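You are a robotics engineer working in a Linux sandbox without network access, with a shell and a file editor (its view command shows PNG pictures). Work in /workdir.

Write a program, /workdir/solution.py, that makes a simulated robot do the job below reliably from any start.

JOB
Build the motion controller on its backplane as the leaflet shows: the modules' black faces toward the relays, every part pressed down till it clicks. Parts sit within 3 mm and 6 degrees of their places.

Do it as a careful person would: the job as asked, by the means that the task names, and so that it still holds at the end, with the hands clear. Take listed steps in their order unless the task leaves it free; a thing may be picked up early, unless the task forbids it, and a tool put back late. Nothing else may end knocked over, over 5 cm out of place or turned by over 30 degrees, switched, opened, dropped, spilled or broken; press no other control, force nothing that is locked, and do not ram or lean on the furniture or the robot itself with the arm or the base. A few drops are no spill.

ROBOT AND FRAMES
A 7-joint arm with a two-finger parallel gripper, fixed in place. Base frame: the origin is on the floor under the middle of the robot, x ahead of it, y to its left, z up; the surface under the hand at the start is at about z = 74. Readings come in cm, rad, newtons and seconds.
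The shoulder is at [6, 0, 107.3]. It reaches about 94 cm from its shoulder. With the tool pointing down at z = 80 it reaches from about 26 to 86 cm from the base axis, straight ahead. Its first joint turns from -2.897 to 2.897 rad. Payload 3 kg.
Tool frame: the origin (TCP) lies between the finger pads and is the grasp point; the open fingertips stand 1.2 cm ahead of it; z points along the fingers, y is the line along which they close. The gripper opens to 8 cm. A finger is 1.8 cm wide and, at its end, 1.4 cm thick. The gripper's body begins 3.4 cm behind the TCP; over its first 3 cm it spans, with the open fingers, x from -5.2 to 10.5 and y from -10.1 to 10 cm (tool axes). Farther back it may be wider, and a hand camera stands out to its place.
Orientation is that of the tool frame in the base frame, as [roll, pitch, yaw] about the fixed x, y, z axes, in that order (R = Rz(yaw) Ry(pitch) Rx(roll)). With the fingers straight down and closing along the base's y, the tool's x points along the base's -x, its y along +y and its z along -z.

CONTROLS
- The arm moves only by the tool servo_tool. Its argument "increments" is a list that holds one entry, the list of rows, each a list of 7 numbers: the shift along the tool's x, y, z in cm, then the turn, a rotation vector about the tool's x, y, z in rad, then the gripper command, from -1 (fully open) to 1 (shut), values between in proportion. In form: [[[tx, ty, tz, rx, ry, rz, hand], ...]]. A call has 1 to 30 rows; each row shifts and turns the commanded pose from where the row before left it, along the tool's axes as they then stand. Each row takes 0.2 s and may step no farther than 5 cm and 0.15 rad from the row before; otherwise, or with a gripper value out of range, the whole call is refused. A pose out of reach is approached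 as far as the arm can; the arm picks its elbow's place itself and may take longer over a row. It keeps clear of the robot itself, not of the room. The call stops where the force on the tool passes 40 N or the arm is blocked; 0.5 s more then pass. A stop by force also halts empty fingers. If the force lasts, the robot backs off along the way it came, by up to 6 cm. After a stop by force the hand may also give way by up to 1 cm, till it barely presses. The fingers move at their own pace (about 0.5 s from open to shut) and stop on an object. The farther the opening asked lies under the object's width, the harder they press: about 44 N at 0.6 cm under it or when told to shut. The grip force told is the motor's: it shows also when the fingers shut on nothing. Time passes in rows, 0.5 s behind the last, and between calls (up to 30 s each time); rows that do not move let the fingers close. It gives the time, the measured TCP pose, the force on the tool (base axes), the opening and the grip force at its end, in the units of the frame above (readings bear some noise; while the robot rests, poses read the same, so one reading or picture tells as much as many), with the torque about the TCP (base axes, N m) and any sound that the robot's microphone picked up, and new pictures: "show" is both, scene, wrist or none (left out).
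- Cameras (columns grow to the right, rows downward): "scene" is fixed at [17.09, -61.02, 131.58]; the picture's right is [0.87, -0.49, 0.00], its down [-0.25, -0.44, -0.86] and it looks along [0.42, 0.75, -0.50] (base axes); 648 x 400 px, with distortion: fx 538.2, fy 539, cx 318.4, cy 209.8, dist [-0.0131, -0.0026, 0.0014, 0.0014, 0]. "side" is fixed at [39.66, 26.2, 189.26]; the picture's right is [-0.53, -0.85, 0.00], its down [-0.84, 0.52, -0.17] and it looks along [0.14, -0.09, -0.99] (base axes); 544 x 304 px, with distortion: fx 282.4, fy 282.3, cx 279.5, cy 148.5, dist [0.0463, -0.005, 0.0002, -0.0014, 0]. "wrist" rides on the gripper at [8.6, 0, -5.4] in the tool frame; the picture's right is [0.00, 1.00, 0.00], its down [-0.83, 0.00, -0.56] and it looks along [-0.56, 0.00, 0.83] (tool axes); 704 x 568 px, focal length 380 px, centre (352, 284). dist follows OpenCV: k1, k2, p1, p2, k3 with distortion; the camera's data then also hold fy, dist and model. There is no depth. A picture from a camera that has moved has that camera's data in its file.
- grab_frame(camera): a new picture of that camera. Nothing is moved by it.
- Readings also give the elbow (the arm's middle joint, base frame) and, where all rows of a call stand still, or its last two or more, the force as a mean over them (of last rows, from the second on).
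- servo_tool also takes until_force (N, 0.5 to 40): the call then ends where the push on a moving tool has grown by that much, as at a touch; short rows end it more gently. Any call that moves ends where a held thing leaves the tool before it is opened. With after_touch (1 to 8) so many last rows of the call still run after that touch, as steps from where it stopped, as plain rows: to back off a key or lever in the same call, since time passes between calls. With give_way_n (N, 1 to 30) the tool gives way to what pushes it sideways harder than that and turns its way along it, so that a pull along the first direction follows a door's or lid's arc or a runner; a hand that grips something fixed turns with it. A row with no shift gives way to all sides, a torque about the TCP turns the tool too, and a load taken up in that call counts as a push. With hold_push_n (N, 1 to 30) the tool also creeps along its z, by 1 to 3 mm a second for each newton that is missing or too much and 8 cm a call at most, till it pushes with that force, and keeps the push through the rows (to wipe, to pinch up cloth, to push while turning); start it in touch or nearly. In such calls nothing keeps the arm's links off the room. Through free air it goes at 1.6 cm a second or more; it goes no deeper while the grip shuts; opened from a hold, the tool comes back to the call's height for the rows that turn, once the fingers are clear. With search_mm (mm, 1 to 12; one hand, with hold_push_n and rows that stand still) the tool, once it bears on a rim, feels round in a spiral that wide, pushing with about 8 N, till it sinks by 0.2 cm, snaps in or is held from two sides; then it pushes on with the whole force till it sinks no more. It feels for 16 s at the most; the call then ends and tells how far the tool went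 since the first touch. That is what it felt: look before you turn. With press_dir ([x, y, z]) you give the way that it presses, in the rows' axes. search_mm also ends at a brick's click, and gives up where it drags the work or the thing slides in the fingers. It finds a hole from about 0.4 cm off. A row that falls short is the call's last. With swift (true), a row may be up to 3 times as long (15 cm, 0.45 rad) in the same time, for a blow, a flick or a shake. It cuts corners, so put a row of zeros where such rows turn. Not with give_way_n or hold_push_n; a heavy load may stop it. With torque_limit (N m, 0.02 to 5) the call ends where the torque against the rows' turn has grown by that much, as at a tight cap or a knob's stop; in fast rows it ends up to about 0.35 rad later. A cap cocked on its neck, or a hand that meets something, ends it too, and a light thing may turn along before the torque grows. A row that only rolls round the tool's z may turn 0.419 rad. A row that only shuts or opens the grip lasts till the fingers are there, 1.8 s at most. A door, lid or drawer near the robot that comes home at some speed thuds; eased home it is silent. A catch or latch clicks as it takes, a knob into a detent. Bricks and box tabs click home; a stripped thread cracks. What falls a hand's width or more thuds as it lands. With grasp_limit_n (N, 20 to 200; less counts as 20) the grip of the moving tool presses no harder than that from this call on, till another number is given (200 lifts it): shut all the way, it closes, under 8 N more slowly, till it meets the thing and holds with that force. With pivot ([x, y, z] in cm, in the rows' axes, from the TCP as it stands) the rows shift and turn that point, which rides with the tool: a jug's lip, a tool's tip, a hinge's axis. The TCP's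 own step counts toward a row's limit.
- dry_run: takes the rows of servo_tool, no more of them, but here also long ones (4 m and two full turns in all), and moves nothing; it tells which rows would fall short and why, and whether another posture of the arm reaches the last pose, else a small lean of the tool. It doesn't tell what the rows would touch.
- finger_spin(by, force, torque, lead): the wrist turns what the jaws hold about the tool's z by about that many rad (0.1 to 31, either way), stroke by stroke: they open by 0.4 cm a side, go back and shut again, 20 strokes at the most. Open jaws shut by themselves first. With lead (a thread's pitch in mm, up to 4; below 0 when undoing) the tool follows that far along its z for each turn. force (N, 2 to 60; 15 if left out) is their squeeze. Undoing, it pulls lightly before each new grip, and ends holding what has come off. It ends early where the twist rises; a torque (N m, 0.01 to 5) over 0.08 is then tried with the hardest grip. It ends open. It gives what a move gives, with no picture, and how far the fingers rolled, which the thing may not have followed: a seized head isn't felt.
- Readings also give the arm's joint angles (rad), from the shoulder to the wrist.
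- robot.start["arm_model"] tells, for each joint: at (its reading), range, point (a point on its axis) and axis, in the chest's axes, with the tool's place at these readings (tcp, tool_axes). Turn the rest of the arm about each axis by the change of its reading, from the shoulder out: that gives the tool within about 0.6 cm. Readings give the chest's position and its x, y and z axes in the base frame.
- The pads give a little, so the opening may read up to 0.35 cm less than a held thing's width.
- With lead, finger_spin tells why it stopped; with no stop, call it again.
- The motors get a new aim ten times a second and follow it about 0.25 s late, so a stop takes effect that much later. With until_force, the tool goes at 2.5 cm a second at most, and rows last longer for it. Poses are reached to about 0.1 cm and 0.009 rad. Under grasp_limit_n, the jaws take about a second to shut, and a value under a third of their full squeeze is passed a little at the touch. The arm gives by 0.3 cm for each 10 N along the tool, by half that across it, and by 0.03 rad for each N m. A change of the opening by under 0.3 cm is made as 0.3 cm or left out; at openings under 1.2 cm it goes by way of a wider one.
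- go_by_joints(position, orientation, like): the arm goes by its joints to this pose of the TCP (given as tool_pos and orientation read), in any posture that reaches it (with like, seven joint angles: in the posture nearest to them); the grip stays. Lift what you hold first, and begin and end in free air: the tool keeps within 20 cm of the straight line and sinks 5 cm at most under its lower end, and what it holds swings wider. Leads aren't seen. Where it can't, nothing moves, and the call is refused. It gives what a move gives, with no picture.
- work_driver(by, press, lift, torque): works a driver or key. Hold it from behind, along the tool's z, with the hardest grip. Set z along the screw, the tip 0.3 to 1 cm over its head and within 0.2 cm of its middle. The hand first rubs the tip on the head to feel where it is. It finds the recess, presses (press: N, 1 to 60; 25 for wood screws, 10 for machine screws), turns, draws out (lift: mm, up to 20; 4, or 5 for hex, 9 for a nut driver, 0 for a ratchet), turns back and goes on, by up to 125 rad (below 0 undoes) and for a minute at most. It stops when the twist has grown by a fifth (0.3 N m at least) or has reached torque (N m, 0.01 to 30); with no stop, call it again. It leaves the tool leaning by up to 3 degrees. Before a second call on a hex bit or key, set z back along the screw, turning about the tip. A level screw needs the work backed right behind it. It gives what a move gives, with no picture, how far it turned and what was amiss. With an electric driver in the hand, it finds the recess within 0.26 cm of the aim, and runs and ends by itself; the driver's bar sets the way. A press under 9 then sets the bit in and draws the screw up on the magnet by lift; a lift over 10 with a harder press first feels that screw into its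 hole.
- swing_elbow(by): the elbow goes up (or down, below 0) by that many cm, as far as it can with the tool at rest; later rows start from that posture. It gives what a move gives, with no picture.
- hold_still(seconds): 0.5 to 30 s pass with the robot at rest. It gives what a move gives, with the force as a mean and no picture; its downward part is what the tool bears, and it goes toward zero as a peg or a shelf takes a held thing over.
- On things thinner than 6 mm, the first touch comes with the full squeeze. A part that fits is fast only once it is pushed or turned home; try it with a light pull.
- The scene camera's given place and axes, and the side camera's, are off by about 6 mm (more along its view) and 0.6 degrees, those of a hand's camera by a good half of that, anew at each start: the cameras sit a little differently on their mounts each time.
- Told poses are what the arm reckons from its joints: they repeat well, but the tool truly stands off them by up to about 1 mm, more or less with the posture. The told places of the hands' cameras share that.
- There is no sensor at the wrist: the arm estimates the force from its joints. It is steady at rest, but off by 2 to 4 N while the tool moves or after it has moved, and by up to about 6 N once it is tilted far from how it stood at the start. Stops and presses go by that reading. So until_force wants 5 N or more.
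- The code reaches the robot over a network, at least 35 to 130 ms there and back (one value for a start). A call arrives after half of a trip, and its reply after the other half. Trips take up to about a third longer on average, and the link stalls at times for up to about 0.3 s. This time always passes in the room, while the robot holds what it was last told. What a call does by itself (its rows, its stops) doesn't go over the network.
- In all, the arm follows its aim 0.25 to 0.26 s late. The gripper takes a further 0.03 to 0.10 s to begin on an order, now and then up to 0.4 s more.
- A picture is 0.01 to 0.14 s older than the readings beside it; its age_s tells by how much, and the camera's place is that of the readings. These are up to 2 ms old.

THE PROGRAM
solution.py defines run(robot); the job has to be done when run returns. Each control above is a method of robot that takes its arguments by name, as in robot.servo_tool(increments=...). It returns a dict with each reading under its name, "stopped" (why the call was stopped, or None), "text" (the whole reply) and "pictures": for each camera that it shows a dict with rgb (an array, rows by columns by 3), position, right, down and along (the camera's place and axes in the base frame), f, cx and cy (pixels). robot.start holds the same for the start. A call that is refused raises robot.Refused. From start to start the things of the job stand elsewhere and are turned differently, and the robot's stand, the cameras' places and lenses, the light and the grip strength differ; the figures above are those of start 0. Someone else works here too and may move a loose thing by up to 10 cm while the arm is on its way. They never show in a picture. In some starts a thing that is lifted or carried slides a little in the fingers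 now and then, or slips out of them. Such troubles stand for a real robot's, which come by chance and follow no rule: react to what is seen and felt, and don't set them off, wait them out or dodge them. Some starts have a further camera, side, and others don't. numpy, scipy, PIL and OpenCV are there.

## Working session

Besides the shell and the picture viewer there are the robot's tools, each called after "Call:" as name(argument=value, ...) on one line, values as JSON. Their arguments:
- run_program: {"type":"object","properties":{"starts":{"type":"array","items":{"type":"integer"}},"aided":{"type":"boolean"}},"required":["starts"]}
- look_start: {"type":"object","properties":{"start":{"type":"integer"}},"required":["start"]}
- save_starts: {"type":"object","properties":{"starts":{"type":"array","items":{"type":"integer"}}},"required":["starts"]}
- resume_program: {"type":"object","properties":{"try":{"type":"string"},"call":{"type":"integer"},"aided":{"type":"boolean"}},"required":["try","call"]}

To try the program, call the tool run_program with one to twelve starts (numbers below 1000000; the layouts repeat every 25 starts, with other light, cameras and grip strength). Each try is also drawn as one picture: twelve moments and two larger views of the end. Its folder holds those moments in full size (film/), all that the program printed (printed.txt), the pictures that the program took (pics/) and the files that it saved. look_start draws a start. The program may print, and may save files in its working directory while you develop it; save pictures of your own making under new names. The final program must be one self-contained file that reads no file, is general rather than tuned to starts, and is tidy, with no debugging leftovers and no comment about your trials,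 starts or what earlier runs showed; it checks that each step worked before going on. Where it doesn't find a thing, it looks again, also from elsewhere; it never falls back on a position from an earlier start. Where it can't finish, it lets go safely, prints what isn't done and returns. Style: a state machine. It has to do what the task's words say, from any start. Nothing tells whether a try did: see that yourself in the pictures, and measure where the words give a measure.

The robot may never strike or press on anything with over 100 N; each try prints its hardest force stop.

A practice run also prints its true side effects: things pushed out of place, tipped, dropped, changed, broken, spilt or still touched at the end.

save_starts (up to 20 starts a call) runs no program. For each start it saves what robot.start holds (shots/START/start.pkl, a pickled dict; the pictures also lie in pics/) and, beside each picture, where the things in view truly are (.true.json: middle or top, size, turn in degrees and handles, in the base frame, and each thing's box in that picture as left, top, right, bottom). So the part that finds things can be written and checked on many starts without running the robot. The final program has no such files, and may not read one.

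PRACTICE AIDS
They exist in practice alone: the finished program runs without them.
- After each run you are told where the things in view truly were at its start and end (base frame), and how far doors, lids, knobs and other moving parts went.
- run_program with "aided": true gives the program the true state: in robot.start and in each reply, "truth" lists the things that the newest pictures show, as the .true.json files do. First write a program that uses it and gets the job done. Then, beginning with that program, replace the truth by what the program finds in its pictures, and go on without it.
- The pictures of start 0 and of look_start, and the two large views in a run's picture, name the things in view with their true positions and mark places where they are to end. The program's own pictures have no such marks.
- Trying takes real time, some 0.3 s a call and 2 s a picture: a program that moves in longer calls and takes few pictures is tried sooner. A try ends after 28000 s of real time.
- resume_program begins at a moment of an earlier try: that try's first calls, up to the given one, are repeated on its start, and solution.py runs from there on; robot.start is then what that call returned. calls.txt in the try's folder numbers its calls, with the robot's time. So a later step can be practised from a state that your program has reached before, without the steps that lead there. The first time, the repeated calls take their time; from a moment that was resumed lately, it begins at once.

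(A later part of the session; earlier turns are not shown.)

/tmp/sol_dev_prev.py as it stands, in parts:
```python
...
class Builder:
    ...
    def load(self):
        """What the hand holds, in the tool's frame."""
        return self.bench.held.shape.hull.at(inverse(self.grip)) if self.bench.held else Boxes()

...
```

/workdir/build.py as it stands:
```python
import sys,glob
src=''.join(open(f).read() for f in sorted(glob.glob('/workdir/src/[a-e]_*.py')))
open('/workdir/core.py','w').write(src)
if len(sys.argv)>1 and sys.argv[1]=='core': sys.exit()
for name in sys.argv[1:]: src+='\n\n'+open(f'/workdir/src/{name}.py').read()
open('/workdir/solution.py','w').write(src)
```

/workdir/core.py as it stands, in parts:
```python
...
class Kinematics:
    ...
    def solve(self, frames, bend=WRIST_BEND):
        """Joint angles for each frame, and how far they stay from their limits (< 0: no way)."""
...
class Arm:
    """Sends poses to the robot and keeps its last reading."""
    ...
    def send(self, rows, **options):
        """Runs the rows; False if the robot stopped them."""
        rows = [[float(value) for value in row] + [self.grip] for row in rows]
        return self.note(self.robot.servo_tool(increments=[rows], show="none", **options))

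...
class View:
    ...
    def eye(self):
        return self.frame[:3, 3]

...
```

View /workdir/view/a.png

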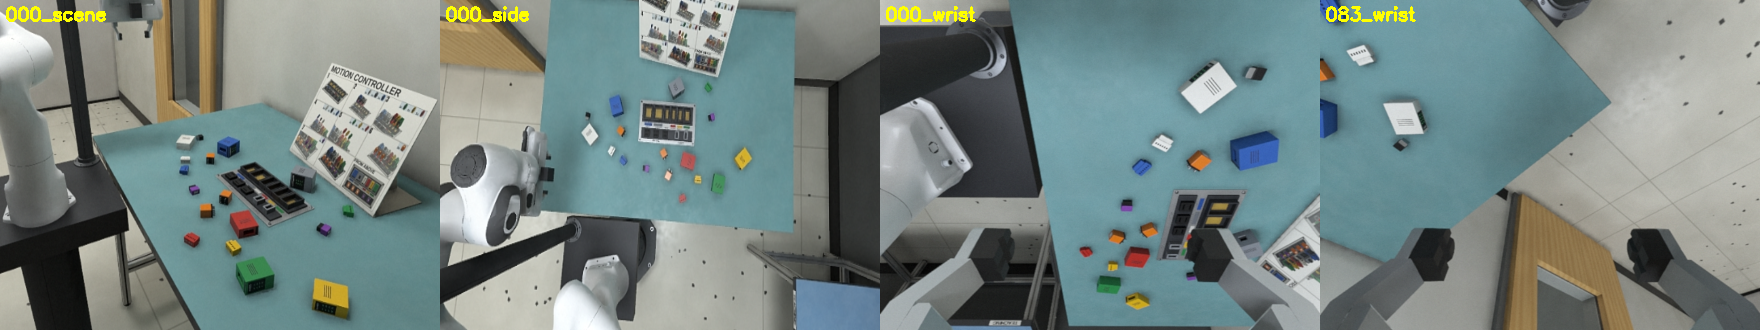

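```bash
cd /workdir && cat runs/035_start181/calls.txt | tr '\n' ';' | sed 's/servo_tool/S/g' | cut -c1-1800; echo; cat runs/035_start181/pics/000_wrist.json | head -c 700; echo; cat runs/035_start181/pics/083_wrist.json | head -c 700; ls runs/035_start181; ls runs | grep -E "start(6|31|56|81|106|131|156)$"
```

```text
1 3.4 s S;2 4.3 s swing_elbow;3 7.1 s S;4 8.0 s swing_elbow;5 9.2 s S;6 10.1 s swing_elbow;7 11.4 s S;8 12.3 s swing_elbow;9 13.6 s S;10 14.5 s swing_elbow;11 15.7 s S;12 16.7 s swing_elbow;13 18.0 s S;14 18.9 s swing_elbow;15 20.2 s S;16 21.1 s swing_elbow;17 22.3 s S;18 23.2 s swing_elbow;19 24.5 s S;20 25.4 s swing_elbow;21 26.6 s S;22 27.6 s swing_elbow;23 28.8 s S;24 29.7 s swing_elbow;25 31.1 s S;26 32.0 s swing_elbow;27 33.2 s S;28 34.2 s swing_elbow;29 35.4 s S;30 36.3 s swing_elbow;31 37.6 s S;32 38.5 s swing_elbow;33 39.7 s S;34 40.7 s swing_elbow;35 42.0 s S;36 42.9 s swing_elbow;37 44.2 s S;38 45.2 s swing_elbow;39 46.4 s S;40 47.3 s swing_elbow;41 48.5 s S;42 49.4 s swing_elbow;43 50.7 s S;44 51.6 s swing_elbow;45 52.8 s S;46 53.7 s swing_elbow;47 55.0 s S;48 55.9 s swing_elbow;49 57.4 s S;50 58.4 s swing_elbow;51 59.6 s S;52 60.5 s swing_elbow;53 61.7 s S;54 62.6 s swing_elbow;55 63.9 s S;56 64.8 s swing_elbow;57 66.2 s S;58 67.1 s swing_elbow;59 68.3 s S;60 69.2 s swing_elbow;61 70.6 s S;62 71.5 s swing_elbow;63 72.7 s S;64 73.7 s swing_elbow;65 74.9 s S;66 75.8 s swing_elbow;67 79.8 s S;68 80.8 s swing_elbow;69 80.9 s grab_frame;70 84.9 s S;71 85.9 s swing_elbow;72 87.1 s S;73 88.1 s swing_elbow;74 89.3 s S;75 90.2 s swing_elbow;76 91.5 s S;77 92.5 s swing_elbow;78 93.7 s S;79 94.6 s swing_elbow;80 95.9 s S;81 96.8 s swing_elbow;82 97.6 s S;

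{"position": [-20.96, 35.76, 114.47], "right": [0.0016, 1.0, 0.0017], "down": [0.8263, -0.0022, 0.5633], "along": [0.5633, 0.0005, -0.8263], "f": 380.4, "cx": 352.0, "cy": 284.0, "age_s": 0.023}
{"position": [-16.48, 22.33, 118.72], "right": [-0.7075, -0.7068, 0.0038], "down": [-0.5834, 0.5869, 0.5615], "along": [-0.3991, 0.395, -0.8275], "f": 380.4, "cx": 352.0, "cy": 284.0, "age_s": 0.031}calls.txt
film
film.png
pics
printed.txt
solution.py
012_start31
017_start106
022_start131
029_start156
```

View /workdir/runs/035_start181/film.png

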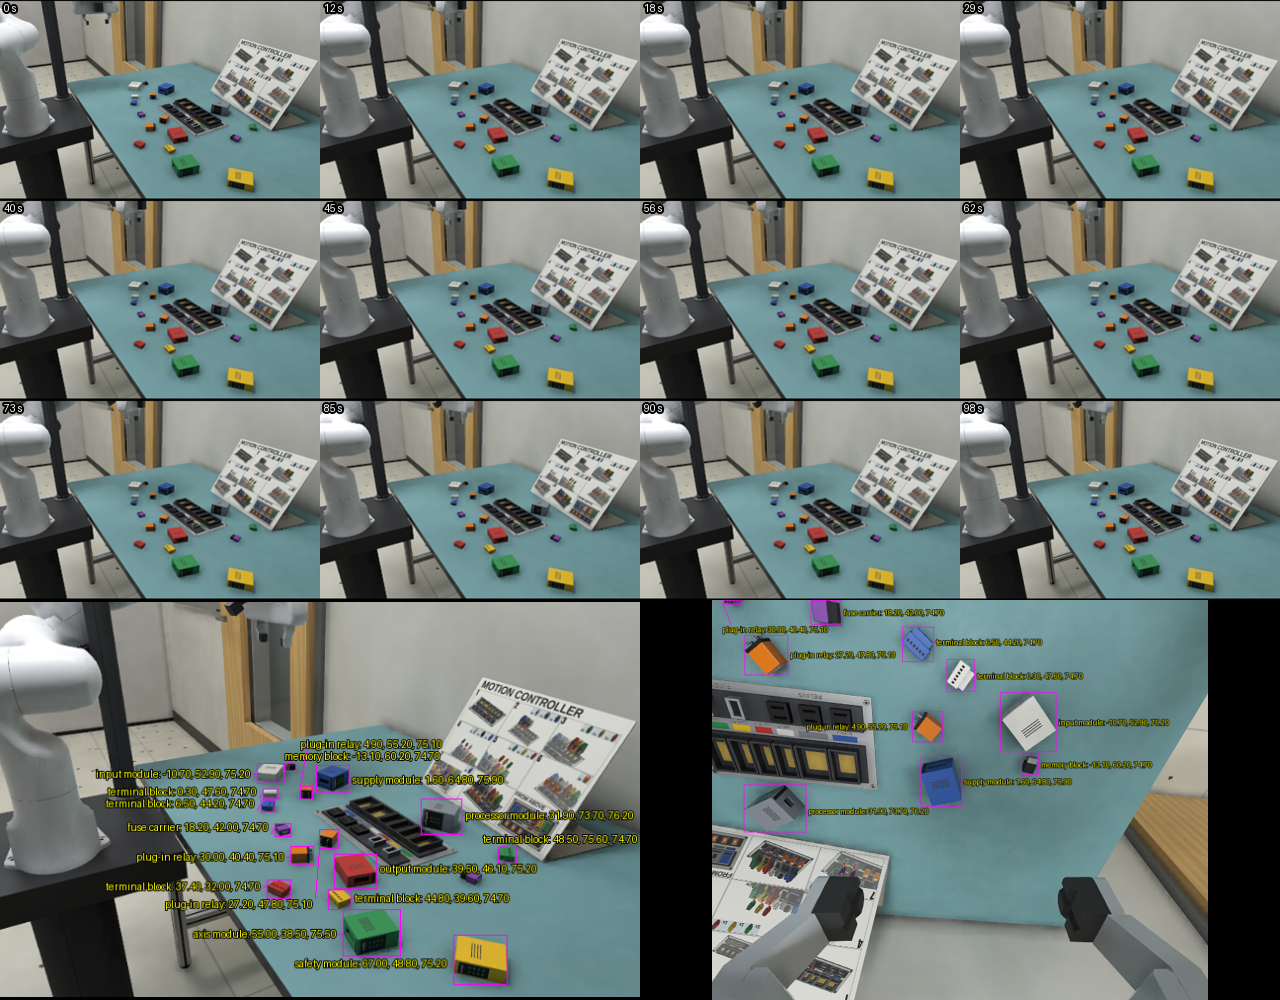

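Call:
save_starts(starts=[181])

```text
shots/181: start.pkl, pics/000_scene.true.json, pics/000_wrist.true.json, pics/000_side.true.json
```

```bash
cd /workdir && cat > /tmp/q.py <<'E'
import pickle,glob,numpy as np
np.set_printoptions(precision=2,suppress=True,linewidth=170)
for d in sorted(glob.glob('shots/*'),key=lambda d:int(d.split('/')[1])):
    s=pickle.load(open(d+'/start.pkl','rb')); p=s['pictures']
    print(d,np.array(s['tool_pos']),np.array(s['orientation']),np.array(s['joint angles']),np.array(s['elbow']),np.array(s['chest position']),'sh',np.array(s['arm_model']['point'][0]),'side' in p and np.array(p['side']['position']).round(0),np.array(p['scene']['position']).round(0))
E
python3 /tmp/q.py; for r in 012_start31 017_start106 022_start131 029_start156; do echo $r; head -c 200 runs/$r/pics/000_wrist.json; echo; ls runs/$r/pics | head -6 | tr '\n' ' '; head -8 runs/$r/calls.txt | tr '\n' ';'; echo; done
```

```text
shots/0 [47.56  9.41 99.83] [3.14 0.   3.13] [ 0.21 -0.26  0.01  2.56  0.01  0.84  0.23] [  5.69   0.   140.01] [ -0.02  -0.02 107.3 ] sh [6. 0. 0.] [ 40.  26. 189.] [ 17. -61. 132.]
shots/1 [ 33.72 -34.94 105.22] [-3.14 -0.    3.14] [ 0.15 -0.52 -0.98  2.41 -0.48  1.1  -0.52] [ -4.51  -8.61 136.99] [  0.     0.01 107.32] sh [6. 0. 0.] [ 21.   1. 190.] [ -8. 105. 120.]
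shots/2 [ 54.8   -8.61 106.85] [ 3.14 -0.    3.14] [ 0.23 -0.16 -0.39  2.25 -0.07  1.05 -0.12] [  9.1   -2.51 139.68] [ -0.    0.  107.3] sh [6. 0. 0.] [ 33.  26. 181.] [-15.  85. 106.]
shots/3 [ 38.96  13.01 105.26] [-3.14  0.    3.14] [ 0.46 -0.59 -0.09  2.69 -0.05  1.04  0.42] [ -3.31  -5.5  138.07] [  0.    -0.01 107.31] sh [6. 0. 0.] [ 15.   5. 218.] [ -9.  99. 115.]
shots/4 [ 40.29  -4.44 103.82] [-3.14 -0.   -3.14] [-0.11 -0.6  -0.02  2.73 -0.01  1.01 -0.12] [ -5.11   1.09 138.  ] [  0.     0.01 107.29] sh [6. 0. 0.] [ 25.  36. 185.] [ 13. -53. 109.]
shots/5 [ 42.59   9.67 108.64] [ 3.14  0.   -3.14] [ 0.24 -0.54  0.02  2.56  0.01  1.12  0.25] [ -2.91  -1.99 138.7 ] [ -0.    -0.   107.31] sh [6. 0. 0.] [ 20. -31. 180.] [  9. 115. 127.]
shots/6 [ 45.74  26.82 102.2 ] [-3.14  0.   -3.14] [ 0.59 -0.14  0.    2.37  0.    0.92  0.59] [  8.99   2.1  139.81] [  0.01   0.03 107.29] sh [6. 0. 0.] [ -6.  37. 177.] [107.   6. 116.]
shots/7 [ 42.13  -8.11 102.25] [3.14 0.   3.14] [-0.2  -0.49 -0.02  2.69 -0.01  0.94 -0.21] [ -1.51   1.39 139.1 ] [  0.     0.   107.31] sh [6. 0. 0.] [ 62. -16. 184.] [  0. -85. 128.]
shots/8 [ 36.98 -35.77 102.66] [-3.14  0.   -3.14] [ 0.38 -0.46 -1.18  2.36 -0.5   1.02 -0.48] [ -1.4  -11.2  137.11] [  0.     0.01 107.3 ] sh [6. 0. 0.] [ 36.  -4. 184.] [   2. -104.  112.]
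shots/9 [ 46.92   2.09 106.12] [-3.14  0.   -3.14] [ 0.04 -0.41  0.01  2.52  0.    1.03  0.05] [  0.99  -0.09 139.59] [  0.01   0.   107.32] sh [6. 0. 0.] [ 33. -47. 185.] [  3. -99. 125.]
shots/10 [ 42.89 -33.77 102.38] [3.14 0.   3.14] [-0.7  -0.09 -0.04  2.3  -0.01  0.93 -0.74] [  9.98  -3.8  139.52] [  0.01   0.01 107.3 ] sh [6. 0. 0.] [ 10. -43. 215.] [ -13. -102.  111.]
shots/11 [ 42.98 -22.55 107.13] [-3.14  0.    3.14] [ 0.24 -0.47 -0.73  2.42 -0.34  1.1  -0.27] [ -1.21  -7.41 138.3 ] [ -0.    -0.01 107.27] sh [6. 0. 0.] [ 51.  11. 184.] [ -0.  91. 120.]
shots/12 [ 52.38   5.21 108.44] [-3.14 -0.    3.14] [ 0.11 -0.25  0.    2.31 -0.    1.08  0.11] [  6.09  -0.01 140.01] [  0.01   0.01 107.29] sh [6. 0. 0.] [ 73.   8. 218.] [ 24. -73. 109.]
shots/13 [45.6  16.56 99.51] [-3.14  0.   -3.14] [ 0.39 -0.25  0.    2.56  0.    0.83  0.39] [  6.08   0.11 140.  ] [ -0.01  -0.01 107.31] sh [6. 0. 0.] [ 81.  -2. 184.] [ -9. -66. 117.]
shots/14 [ 45.12  14.94 100.66] [3.14 0.   3.14] [ 0.36 -0.3   0.    2.58  0.    0.87  0.36] [  4.5   -0.48 139.89] [ -0.01   0.   107.29] sh [6. 0. 0.] [ 21. -37. 221.] [-34.  64. 119.]
shots/15 [ 41.78  -2.2  106.83] [-3.14  0.   -3.14] [-0.04 -0.59 -0.02  2.65 -0.01  1.09 -0.05] [ -4.81   0.2  138.08] [ -0.    0.  107.3] sh [6. 0. 0.] [ 33. -37. 184.] [ -1. -96. 119.]
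shots/16 [ 46.09 -15.16 106.3 ] [3.14 0.   3.14] [-0.09 -0.36 -0.26  2.46 -0.11  1.03 -0.28] [  2.1   -1.8  139.71] [ -0.01  -0.   107.29] sh [6. 0. 0.] [ 62. -15. 184.] [  26. -100.  126.]
shots/17 [ 39.86 -26.46 100.05] [-3.14 -0.   -3.14] [ 0.3  -0.44 -0.96  2.53 -0.45  0.93 -0.32] [ -0.71  -9.19 137.88] [  0.    -0.01 107.29] sh [6. 0. 0.] [ 33.  -2. 177.] [ 15. -66. 110.]
shots/18 [ 48.03   6.85 108.26] [-3.14 -0.    3.14] [ 0.14 -0.38  0.02  2.44  0.01  1.08  0.16] [  2.    -0.4  139.72] [  0.01  -0.01 107.28] sh [6. 0. 0.] [ 38.  37. 184.] [ 18. -56. 123.]
shots/19 [19.14 52.42 99.24] [3.14 0.   3.14] [ 1.31  0.07  0.01  2.2  -0.    0.87  1.33] [  8.6   10.11 138.2 ] [ -0.    -0.01 107.32] sh [6. 0. 0.] [ 39.  18. 189.] [ 84. -56. 119.]
shots/20 [ 43.95   2.57 101.21] [ 3.14  0.   -3.14] [ 0.07 -0.44  0.    2.68  0.    0.9   0.07] [  0.09  -0.4  139.42] [  0.01  -0.01 107.3 ] sh [6. 0. 0.] [ 35.  -1. 185.] [ -9. -55. 113.]
shots/21 [ 34.53  34.04 105.52] [-3.14 -0.    3.14] [ 0.95 -0.29 -0.07  2.43 -0.02  1.    0.89] [  5.79  -1.29 139.9 ] [ -0.02  -0.02 107.29] sh [6. 0. 0.] [ 35.   5. 180.] [ 26.  97. 118.]
shots/22 [-5.41 39.89 98.74] [-3.14  0.   -3.14] [ 1.3  -0.33  0.55  2.61  0.23  0.83  1.68] [  0.91  -2.2  139.5 ] [ -0.    0.  107.3] sh [6. 0. 0.] [ 46.  50. 185.] [106.  -9. 106.]
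shots/23 [ 43.99  -5.99 105.26] [3.14 0.   3.14] [-0.14 -0.48 -0.02  2.61 -0.01  1.02 -0.15] [ -1.29   0.82 139.09] [  0.    -0.   107.29] sh [6. 0. 0.] [ 38. -47. 182.] [ -6. -95. 121.]
shots/24 [ 43.48   1.03 104.84] [-3.14  0.   -3.14] [ 0.02 -0.51  0.01  2.64  0.01  1.01  0.02] [ -2.19   0.   138.89] [  0.     0.02 107.29] sh [6. 0. 0.] [ 37.  41. 180.] [-33. 103. 121.]
shots/126 [ 39.89 -27.59 105.76] [3.14 0.   3.14] [ 0.16 -0.45 -0.79  2.44 -0.36  1.07 -0.39] [ -1.62  -7.1  138.3 ] [  0.02   0.   107.29] sh [6. 0. 0.] [  8. -22. 225.] [   2. -147.  124.]
shots/181 [-12.35  35.88 109.15] [3.14 0.   3.14] [ 0.95 -0.81  0.91  2.44  0.63  1.32  1.51] [-10.51 -12.1  132.7 ] [  0.01  -0.01 107.31] sh [6. 0. 0.] [ 30.  34. 184.] [102.   1. 124.]
012_start31
{"position": [-3.97, 39.46, 113.62], "right": [0.0011, 1.0, -0.0016], "down": [0.8289, 0.0, 0.5594], "along": [0.5594, -0.0019, -0.8289], "f": 380.4, "cx": 352.0, "cy": 284.0, "age_s": 0.023}
000_scene.json 000_scene.png 000_side.json 000_side.png 000_wrist.json 000_wrist.png 1 4.5 s servo_tool;2 4.6 s grab_frame;3 9.8 s servo_tool;4 9.8 s grab_frame;5 12.9 s servo_tool;6 13.0 s grab_frame;7 16.1 s servo_tool;8 16.2 s grab_frame;
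017_start106
{"position": [-3.31, 54.65, 105.19], "right": [0.0009, 1.0, -0.0001], "down": [0.8265, -0.0007, 0.5629], "along": [0.5629, -0.0006, -0.8265], "f": 380.4, "cx": 352.0, "cy": 284.0, "age_s": 0.035}
000_scene.json 000_scene.png 000_side.json 000_side.png 000_wrist.json 000_wrist.png 1 1.2 s servo_tool;2 5.3 s servo_tool;3 5.4 s grab_frame;4 10.3 s servo_tool;5 10.4 s grab_frame;6 13.5 s servo_tool;7 13.7 s grab_frame;8 16.8 s servo_tool;
022_start131
{"position": [21.19, 43.23, 108.5], "right": [-0.0009, 1.0, 0.0006], "down": [0.8266, 0.0004, 0.5628], "along": [0.5628, 0.0009, -0.8266], "f": 380.4, "cx": 352.0, "cy": 284.0, "age_s": 0.044}
000_scene.json 000_scene.png 000_side.json 000_side.png 000_wrist.json 000_wrist.png 1 3.3 s servo_tool;2 3.4 s grab_frame;3 8.4 s servo_tool;4 8.5 s grab_frame;5 11.6 s servo_tool;6 11.7 s grab_frame;7 14.8 s servo_tool;8 14.9 s grab_frame;
029_start156
{"position": [-25.94, 45.12, 109.89], "right": [-0.001, 1.0, 0.0011], "down": [0.828, 0.0002, 0.5607], "along": [0.5607, 0.0014, -0.828], "f": 380.4, "cx": 352.0, "cy": 284.0, "age_s": 0.14}
000_scene.json 000_scene.png 000_side.json 000_side.png 000_wrist.json 000_wrist.png 1 5.8 s servo_tool;2 5.9 s grab_frame;3 10.7 s servo_tool;4 10.8 s grab_frame;5 14.0 s servo_tool;6 14.1 s grab_frame;7 17.2 s servo_tool;8 17.3 s grab_frame;
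```

```bash
cd /workdir && python3 - <<'E'
import cv2,numpy as np
a=[cv2.imread('shots/181/pics/000_%s.png'%n) for n in('scene','side','wrist')]
a=[cv2.resize(i,None,fx=560/i.shape[0],fy=560/i.shape[0]) for i in a]
w=a[0].shape[1]+a[2].shape[1]
b=np.zeros((560,w,3),np.uint8); b[:,:a[1].shape[1]]=a[1]
cv2.imwrite('view/a.png',np.vstack([np.hstack([a[0],a[2]]),b]))
E
```

```text
(no output)
```

View /workdir/view/a.png

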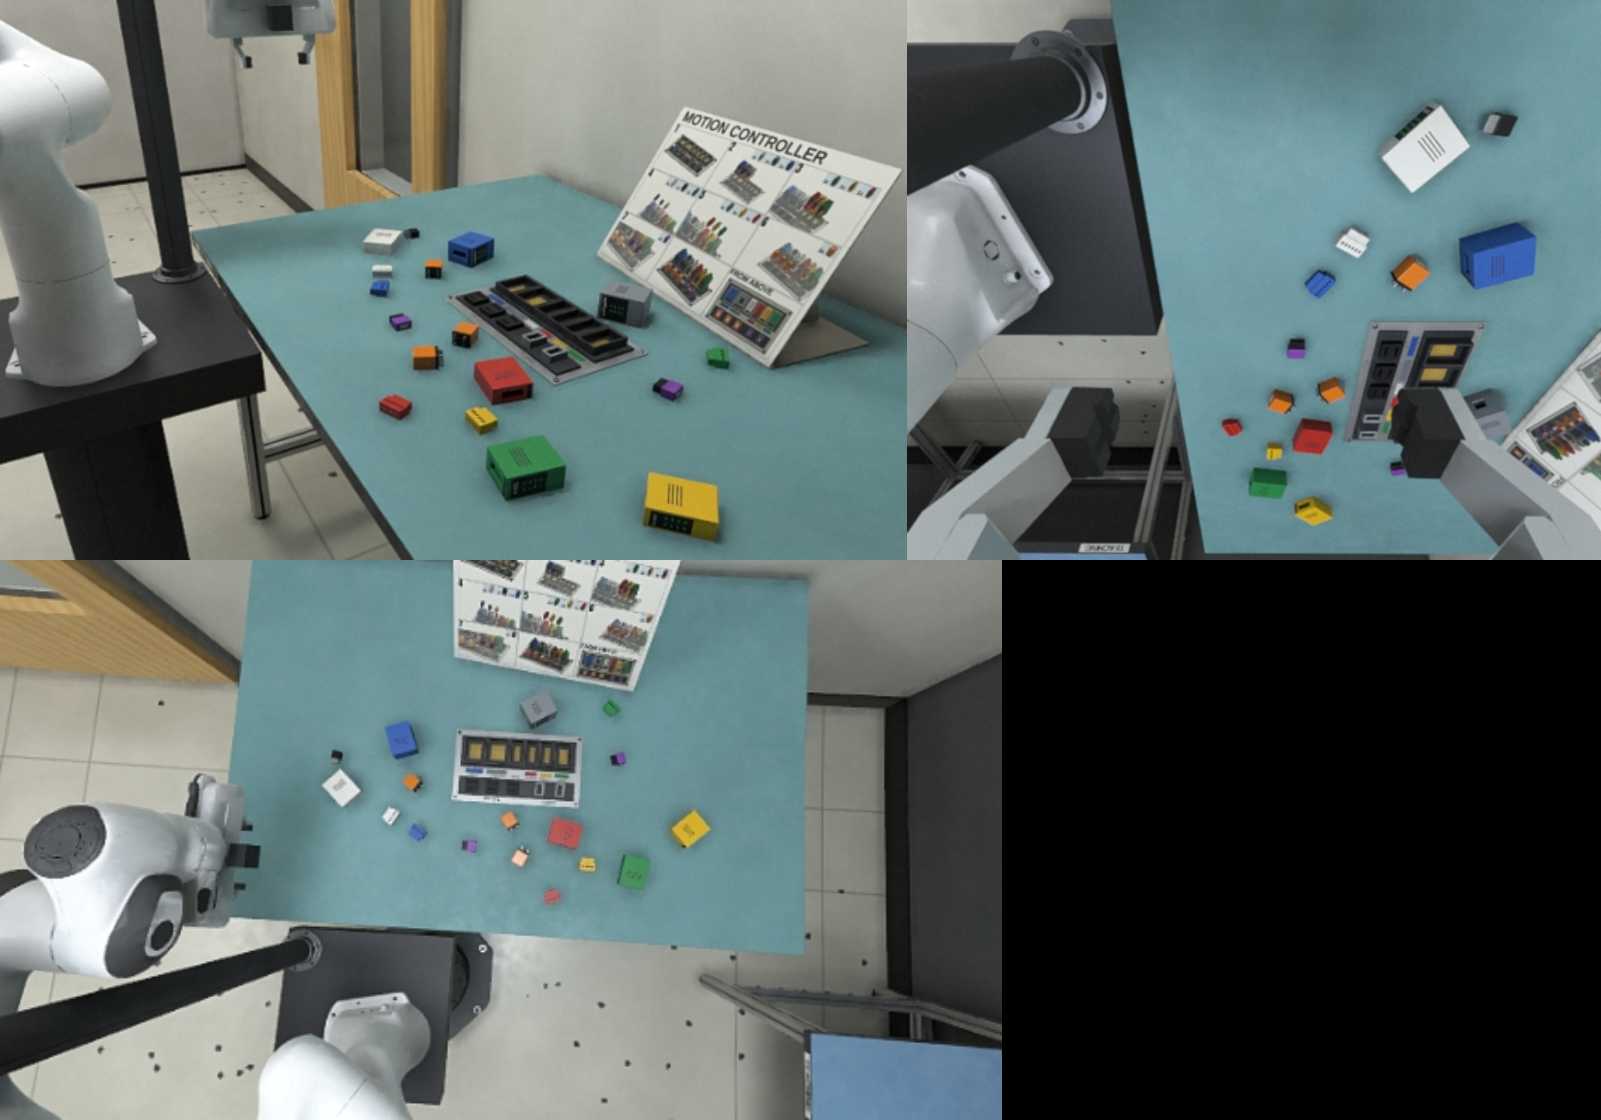

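```bash
cd /workdir && cat > src/talk.py <<'E'
_note = Arm.note
N = [0]
def note(self, r):
    N[0] += 1
    if N[0] <= 6: print(N[0], r['text'][:900], '\n')
    if N[0] == 6: raise SystemExit
    return _note(self, r)
Arm.note = note
_r = run
def run(robot):
    try: _r(robot)
    except SystemExit: pass
E
python3 build.py talk
```

```text
(no output)
```

Call:
run_program(starts=[181], aided=true)

```text
start 181: the program ran to its end; ended at 10 s after 6 calls; force stops 0; side effects: none; picture: runs/037_start181/film.png
truly, at the start (base frame, cm): supply module middle [1.6, 64.8, 75.9], turned 110.0 degrees; processor module middle [31.9, 73.7, 76.2], turned 31.0 degrees; input module middle [-10.7, 52.9, 75.2], turned -43.0 degrees; output module middle [39.5, 46.1, 75.2], turned 168.0 degrees; safety module middle [67.0, 48.8, 75.2], turned 42.0 degrees; axis module middle [55.0, 38.5, 75.5], turned 79.0 degrees; terminal block middle [6.5, 44.2, 74.7], turned -126.0 degrees; memory block middle [-13.1, 60.2, 74.7], turned -97.0 degrees; terminal block middle [0.3, 47.6, 74.7], turned 151.0 degrees; terminal block middle [37.4, 32.0, 74.7], turned 113.0 degrees; terminal block middle [44.8, 39.6, 74.7], turned 89.0 degrees; terminal block middle [48.5, 75.6, 74.7], turned -134.0 degrees; plug-in relay middle [4.9, 55.2, 75.1], turned 147.0 degrees; plug-in relay middle [30.0, 40.4, 75.1], turned -116.0 degrees; plug-in relay middle [27.2, 47.8, 75.1], turned 125.0 degrees; fuse carrier middle [18.2, 42.0, 74.7], turned 178.0 degrees
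truly, at the end (base frame, cm): supply module middle [1.6, 64.8, 75.9], turned 110.0 degrees; processor module middle [31.9, 73.7, 76.2], turned 31.0 degrees; input module middle [-10.7, 52.9, 75.2], turned -43.0 degrees; output module middle [39.5, 46.1, 75.2], turned 168.0 degrees; safety module middle [67.0, 48.8, 75.2], turned 42.0 degrees; axis module middle [55.0, 38.5, 75.5], turned 79.0 degrees; terminal block middle [6.5, 44.2, 74.7], turned -126.0 degrees; memory block middle [-13.1, 60.2, 74.7], turned -97.0 degrees; terminal block middle [0.3, 47.6, 74.7], turned 151.0 degrees; terminal block middle [37.4, 32.0, 74.7], turned 113.0 degrees; terminal block middle [44.8, 39.6, 74.7], turned 89.0 degrees; terminal block middle [48.5, 75.6, 74.7], turned -134.0 degrees; plug-in relay middle [4.9, 55.2, 75.1], turned 147.0 degrees; plug-in relay middle [30.0, 40.4, 75.1], turned -116.0 degrees; plug-in relay middle [27.2, 47.8, 75.1], turned 125.0 degrees; fuse carrier middle [18.2, 42.0, 74.7], turned 178.0 degrees
0]
chest position: [0.01, -0.01, 107.31]
chest axes: [[1.0, 0.0, 0.0], [0.0, 1.0, 0.0], [0.0, 0.0, 1.0]] 

2 time: 4.3
tool_pos: [-7.94, 40.9, 109.13]
orientation: [3.14, 0.002, -2.918]
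wrist_force: [0.7, -1.7, 0.1]
ft_torque: [0.13, -0.07, 0.21]
width: 8.01
finger_force: 0.1
joint angles: [0.25, -1.445, 1.052, 2.288, 1.121, 1.861, 0.78]
elbow: [-25.69, -0.7, 115.29]
out of reach, approached as far as the arm can: row 1
chest position: [0.01, -0.01, 107.31]
chest axes: [[1.0, 0.0, 0.0], [0.0, 1.0, 0.0], [0.0, 0.0, 1.0]] 

3 time: 7.1
tool_pos: [2.19, 47.24, 110.72]
orientation: [3.141, -0.002, -2.532]
wrist_force: [0.0, -0.2, 1.0]
ft_torque: [0.0, -0.05, 0.24]
width: 8.01
finger_force: 0.1
joint angles: [-0.192, -1.546, 1.019, 2.122, 1.237, 2.021, 0.134]
elbow: [-23.59, 12.91, 112.4]
out of reach, approached as far as the arm can: row 9 (row 9: the arm would meet the robot's body; short by 0.3 cm and 0.017 rad)
joints allow a turn about the tool's z of: [0.0, -0.175]
chest position: [0.01, 0.0, 107.31]
chest axes: [[1.0, 0.0, 0.0], [0.0, 1.0, -0.0001], [0.0, 0.0001, 1.0]] 

4 time: 8.0
tool_pos: [2.15, 47.23, 110.71]
orientation: [3.138, 0.002, -2.531]
wrist_force: [-0.2, -0.7, 1.0]
ft_torque: [0.06, -0.07, 0.23]
width: 8.01
finger_force: 0.1
joint angles: [-0.188, -1.55, 1.019, 2.126, 1.241, 2.018, 0.134]
elbow: [-23.6, 12.79, 112.28]
out of reach, approached as far as the arm can: row 1
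chest position: [0.01, -0.01, 107.31]
chest axes: [[1.0, 0.0, 0.0], [0.0, 1.0, 0.0], [0.0, 0.0, 1.0]] 

5 time: 9.2
tool_pos: [2.15, 47.23, 110.71]
orientation: [3.138, 0.002, -2.531]
wrist_force: [-0.2, -0.6, 1.0]
ft_torque: [0.04, -0.08, 0.22]
width: 8.01
finger_force: 0.2
joint angles: [-0.188, -1.55, 1.019, 2.126, 1.241, 2.018, 0.134]
elbow: [-23.6, 12.79, 112.28]
out of reach, approached as far as the arm can: row 3 (row 3: the arm would meet the robot's body; short by 1.9 cm and 0.052 rad)
joints allow a turn about the tool's z of: [0.0, -0.175]
chest position: [0.01, -0.01, 107.31]
chest axes: [[1.0, 0.0, 0.0], [0.0, 1.0, 0.0], [0.0, 0.0, 1.0]] 

6 time: 10.1
tool_pos: [2.15, 47.23, 110.71]
orientation: [3.138, 0.002, -2.531]
wrist_force: [-0.1, -0.8, 0.9]
ft_torque: [0.05, -0.05, 0.22]
width: 8.01
finger_force: 0.0
joint angles: [-0.188, -1.55, 1.019, 2.126, 1.241, 2.018, 0.134]
elbow: [-23.6, 12.79, 112.28]
out of reach, approached as far as the arm can: row 1
chest position: [0.01, -0.01, 107.31]
chest axes: [[1.0, 0.0, 0.0], [0.0, 1.0, 0.0], [0.0, 0.0, 1.0]]
```

```bash
cd /workdir; grep -l "robot's body" runs/*/printed.txt | tr '\n' ' '; grep -h "robot's body" runs/0[0-3][0-6]*/printed.txt | cut -c1-220 | head; python3 - <<'E'
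import cv2,numpy as np
fs=['runs/029_start156','runs/022_start131','runs/017_start106','runs/012_start31','shots/6','shots/22','shots/19','shots/21','shots/1','shots/8','shots/10','shots/17']
ims=[]
for f in fs:
    im=cv2.resize(cv2.imread(f+'/pics/000_side.png'),(480,270)); cv2.putText(im,f.split('/')[-1],(5,20),0,.6,(0,255,255),2); ims.append(im)
cv2.imwrite('view/a.png',np.vstack([np.hstack(ims[i:i+3]) for i in range(0,12,3)]))
E
```

```text
runs/037_start181/printed.txt 
```

View /workdir/view/a.png

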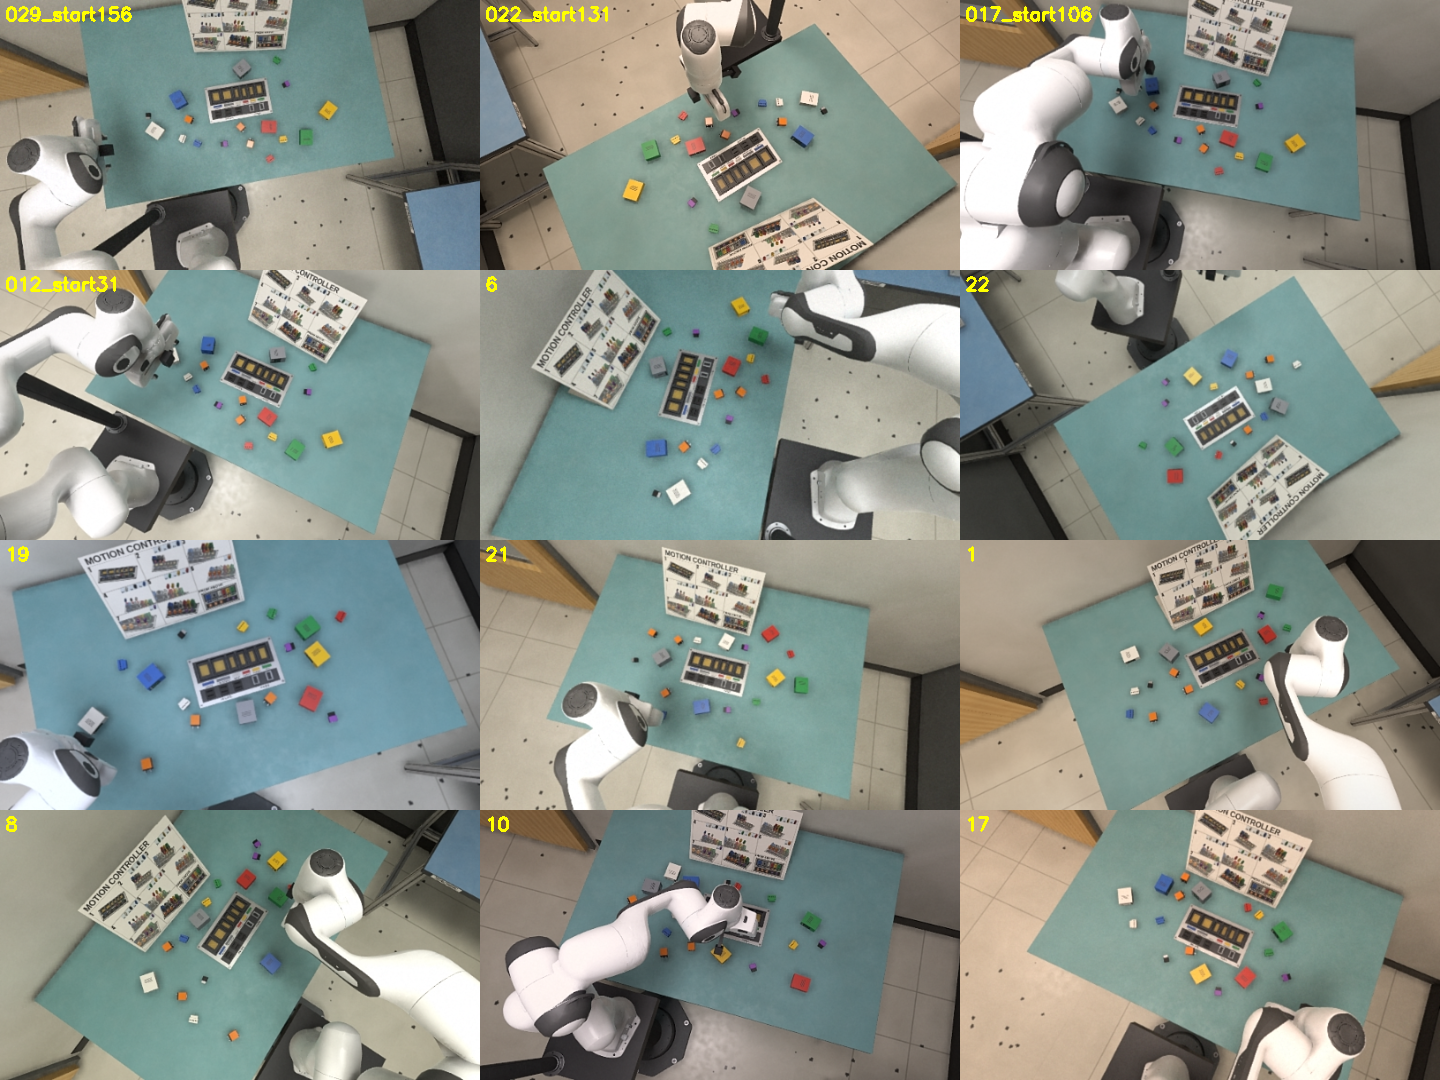

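Call:
save_starts(starts=[206,231,256,281,306,331,356,381,406,431,222,247,272,297,322,219,244,269,294,319])

```text
shots/206: start.pkl, pics/000_scene.true.json, pics/000_wrist.true.json, pics/000_side.true.json
shots/231: start.pkl, pics/000_scene.true.json, pics/000_wrist.true.json, pics/000_side.true.json
shots/256: start.pkl, pics/000_scene.true.json, pics/000_wrist.true.json, pics/000_side.true.json
shots/281: start.pkl, pics/000_scene.true.json, pics/000_wrist.true.json, pics/000_side.true.json
shots/306: start.pkl, pics/000_scene.true.json, pics/000_wrist.true.json, pics/000_side.true.json
shots/331: start.pkl, pics/000_scene.true.json, pics/000_wrist.true.json, pics/000_side.true.json
shots/356: start.pkl, pics/000_scene.true.json, pics/000_wrist.true.json, pics/000_side.true.json
shots/381: start.pkl, pics/000_scene.true.json, pics/000_wrist.true.json, pics/000_side.true.json
shots/406: start.pkl, pics/000_scene.true.json, pics/000_wrist.true.json, pics/000_side.true.json
shots/431: start.pkl, pics/000_scene.true.json, pics/000_wrist.true.json, pics/000_side.true.json
shots/222: start.pkl, pics/000_scene.true.json, pics/000_wrist.true.json, pics/000_side.true.json
shots/247: start.pkl, pics/000_scene.true.json, pics/000_wrist.true.json, pics/000_side.true.json
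shots/272: start.pkl, pics/000_scene.true.json, pics/000_wrist.true.json, pics/000_side.true.json
shots/297: start.pkl, pics/000_scene.true.json, pics/000_wrist.true.json, pics/000_side.true.json
shots/322: start.pkl, pics/000_scene.true.json, pics/000_wrist.true.json, pics/000_side.true.json
shots/219: start.pkl, pics/000_scene.true.json, pics/000_wrist.true.json, pics/000_side.true.json
shots/244: start.pkl, pics/000_scene.true.json, pics/000_wrist.true.json, pics/000_side.true.json
shots/269: start.pkl, pics/000_scene.true.json, pics/000_wrist.true.json, pics/000_side.true.json
shots/294: start.pkl, pics/000_scene.true.json, pics/000_wrist.true.json, pics/000_side.true.json
shots/319: start.pkl, pics/000_scene.true.json, pics/000_wrist.true.json, pics/000_side.true.json
```

```bash
cd /workdir && python3 - <<'E'
import pickle,glob,numpy as np
np.set_printoptions(precision=2,suppress=True,linewidth=170)
for d in sorted(glob.glob('shots/*'),key=lambda d:int(d.split('/')[1])):
    if int(d.split('/')[1])<180: continue
    s=pickle.load(open(d+'/start.pkl','rb')); p=s['pictures']; t=np.array(s['tool_pos'])
    print(d,t,'brg %.0f'%np.degrees(np.arctan2(t[1],t[0]-6)),np.array(s['joint angles']),np.array(s['elbow']),'side' in p)
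print(s.keys(), s['text'][:1500])
E
```

```text
shots/181 [-12.35  35.88 109.15] brg 117 [ 0.95 -0.81  0.91  2.44  0.63  1.32  1.51] [-10.51 -12.1  132.7 ] True
shots/206 [ 11.4   53.55 108.67] brg 84 [ 1.44 -0.04  0.03  2.08  0.    1.1   1.47] [  6.68   6.89 139.21] True
shots/219 [ 45.34   7.83 103.19] brg 11 [ 0.17 -0.4   0.02  2.59  0.01  0.95  0.19] [  1.4   -0.61 139.61] True
shots/222 [ 46.99  12.05 103.79] brg 16 [ 0.28 -0.32  0.01  2.51  0.01  0.96  0.29] [  3.9   -0.51 139.91] True
shots/231 [ 44.56  24.88 108.05] brg 33 [ 0.55 -0.27  0.02  2.34  0.01  1.07  0.57] [  5.41  -0.21 140.  ] True
shots/244 [ 42.38  29.47 107.58] brg 39 [ 0.65 -0.24  0.03  2.33  0.01  1.06  0.68] [  6.31   0.51 140.  ] True
shots/247 [ 41.27  17.29 107.89] brg 26 [ 0.41 -0.48  0.04  2.54  0.02  1.09  0.44] [ -0.89  -2.6  139.08] True
shots/256 [  8.25  51.37 108.84] brg 87 [ 1.25 -0.12  0.27  2.15  0.04  1.1   1.5 ] [  5.31   4.7  139.58] True
shots/269 [ 42.3   -0.43 102.86] brg -1 [ 0.   -0.53 -0.02  2.71 -0.01  0.96 -0.01] [ -2.7  -0.1 138.8] True
shots/272 [46.59 17.24 98.67] brg 23 [ 0.39 -0.2   0.01  2.53  0.    0.81  0.4 ] [  7.7    0.81 139.9 ] True
shots/281 [ -0.44  46.44 105.24] brg 98 [ 0.87 -0.31  0.8   2.35  0.26  1.02  1.51] [ -1.09   0.71 139.18] True
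shots/294 [ 37.11  41.92 106.71] brg 53 [ 0.92 -0.07  0.01  2.16  0.    1.05  0.93] [  9.59   4.8  139.4 ] True
shots/297 [53.04  7.57 99.78] brg 9 [ 0.15 -0.12  0.01  2.41  0.    0.85  0.16] [ 10.5   0.8 139.6] True
shots/306 [ -3.65  48.42 107.84] brg 101 [ 0.74 -0.3   0.97  2.23  0.28  1.1   1.55] [ -2.21   1.7  138.91] True
shots/319 [ 46.33  10.27 106.29] brg 14 [ 0.52 -0.4  -0.26  2.5  -0.12  1.04  0.34] [  2.69  -4.32 139.5 ] True
shots/322 [ 18.56  47.93 104.15] brg 75 [ 1.29 -0.12  0.02  2.29  0.    0.97  1.31] [  7.     4.19 139.71] True
shots/331 [ 26.12  46.89 104.53] brg 67 [ 1.14 -0.08  0.03  2.24  0.    0.99  1.16] [  8.11   5.2  139.49] True
shots/356 [ 24.57  47.3  105.58] brg 69 [ 1.17 -0.1   0.03  2.23  0.01  1.01  1.2 ] [  7.8    4.68 139.61] True
shots/381 [ -7.28  40.4  102.52] brg 108 [ 1.36 -0.36  0.52  2.53  0.22  0.94  1.72] [  1.1   -3.41 139.4 ] True
shots/406 [ 25.06  46.51 101.58] brg 68 [ 1.15 -0.07  0.03  2.3   0.    0.91  1.18] [  8.31   5.72 139.39] True
shots/431 [ -1.67  41.01 100.76] brg 101 [ 1.05 -0.4   0.7   2.57  0.33  0.91  1.51] [ -1.91  -3.   138.92] True
dict_keys(['stopped', 'text', 'time', 'tool_pos', 'orientation', 'wrist_force', 'ft_torque', 'width', 'finger_force', 'joint angles', 'elbow', 'chest position', 'chest axes', 'pictures', 'arm_model']) time: 0.0
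tool_pos: [-1.67, 41.01, 100.76]
orientation: [3.141, 0.0, -3.142]
wrist_force: [0.0, 0.0, 0.0]
ft_torque: [0.0, 0.0, 0.0]
width: 8.0
finger_force: 0.1
joint angles: [1.049, -0.4, 0.702, 2.569, 0.325, 0.909, 1.506]
elbow: [-1.91, -3.0, 138.92]
chest position: [0.02, -0.01, 107.31]
chest axes: [[1.0, 0.0, 0.0], [0.0, 1.0, 0.0], [0.0, 0.0, 1.0]]
```

```bash
cd /workdir && python3 - <<'E'
import cv2,numpy as np,json,glob
def cam(f):
    j=json.load(open(f)); return j,np.array([j['right'],j['down'],j['along']]).T,np.array(j['position'])
def ray(f,u,v):
    j,R,p=cam(f); d=R@np.array([(u-j['cx'])/j['f'],(v-j['cy'])/j.get('fy',j['f']),1]); return p,d/np.linalg.norm(d)
def tri(rs):
    A=sum(np.eye(3)-np.outer(d,d) for p,d in rs); b=sum((np.eye(3)-np.outer(d,d))@p for p,d in rs); return np.linalg.solve(A,b)
D='shots/181/pics/000_'
k=400/560; k2=304/560; k3=568/560
base=tri([ray(D+'scene.json',178*k,272*k),ray(D+'side.json',302*k2,(948-560)*k2),ray(D+'wrist.json',(1060-907)*k3,80*k3)]); print(base)
ims=[]
for d in ['runs/012_start31','shots/181','shots/381','shots/6','shots/10','shots/0','shots/3','shots/306']:
  for n in ('scene','side'):
    f=d+'/pics/000_'+n; j,R,p=cam(f+'.json'); im=cv2.imread(f+'.png')
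    for z in range(70,160,10):
        q=(np.array([*base[:2],z])-p)@R
        if q[2]>5: u=(int(q[0]/q[2]*j['f']+j['cx']),int(q[1]/q[2]*j['f']+j['cy'])); cv2.circle(im,u,2,(0,0,255),-1); cv2.putText(im,str(z),(u[0]+4,u[1]),0,.4,(0,255,255),1)
    im=cv2.resize(im,(440,260)); cv2.putText(im,d.split('/')[-1],(5,250),0,.6,(255,255,0),2); ims.append(im)
cv2.imwrite('view/a.png',np.vstack([np.hstack(ims[i:i+4]) for i in range(0,16,4)]))
E
```

```text
[-16.31164382  17.85566738  75.89915765]
```

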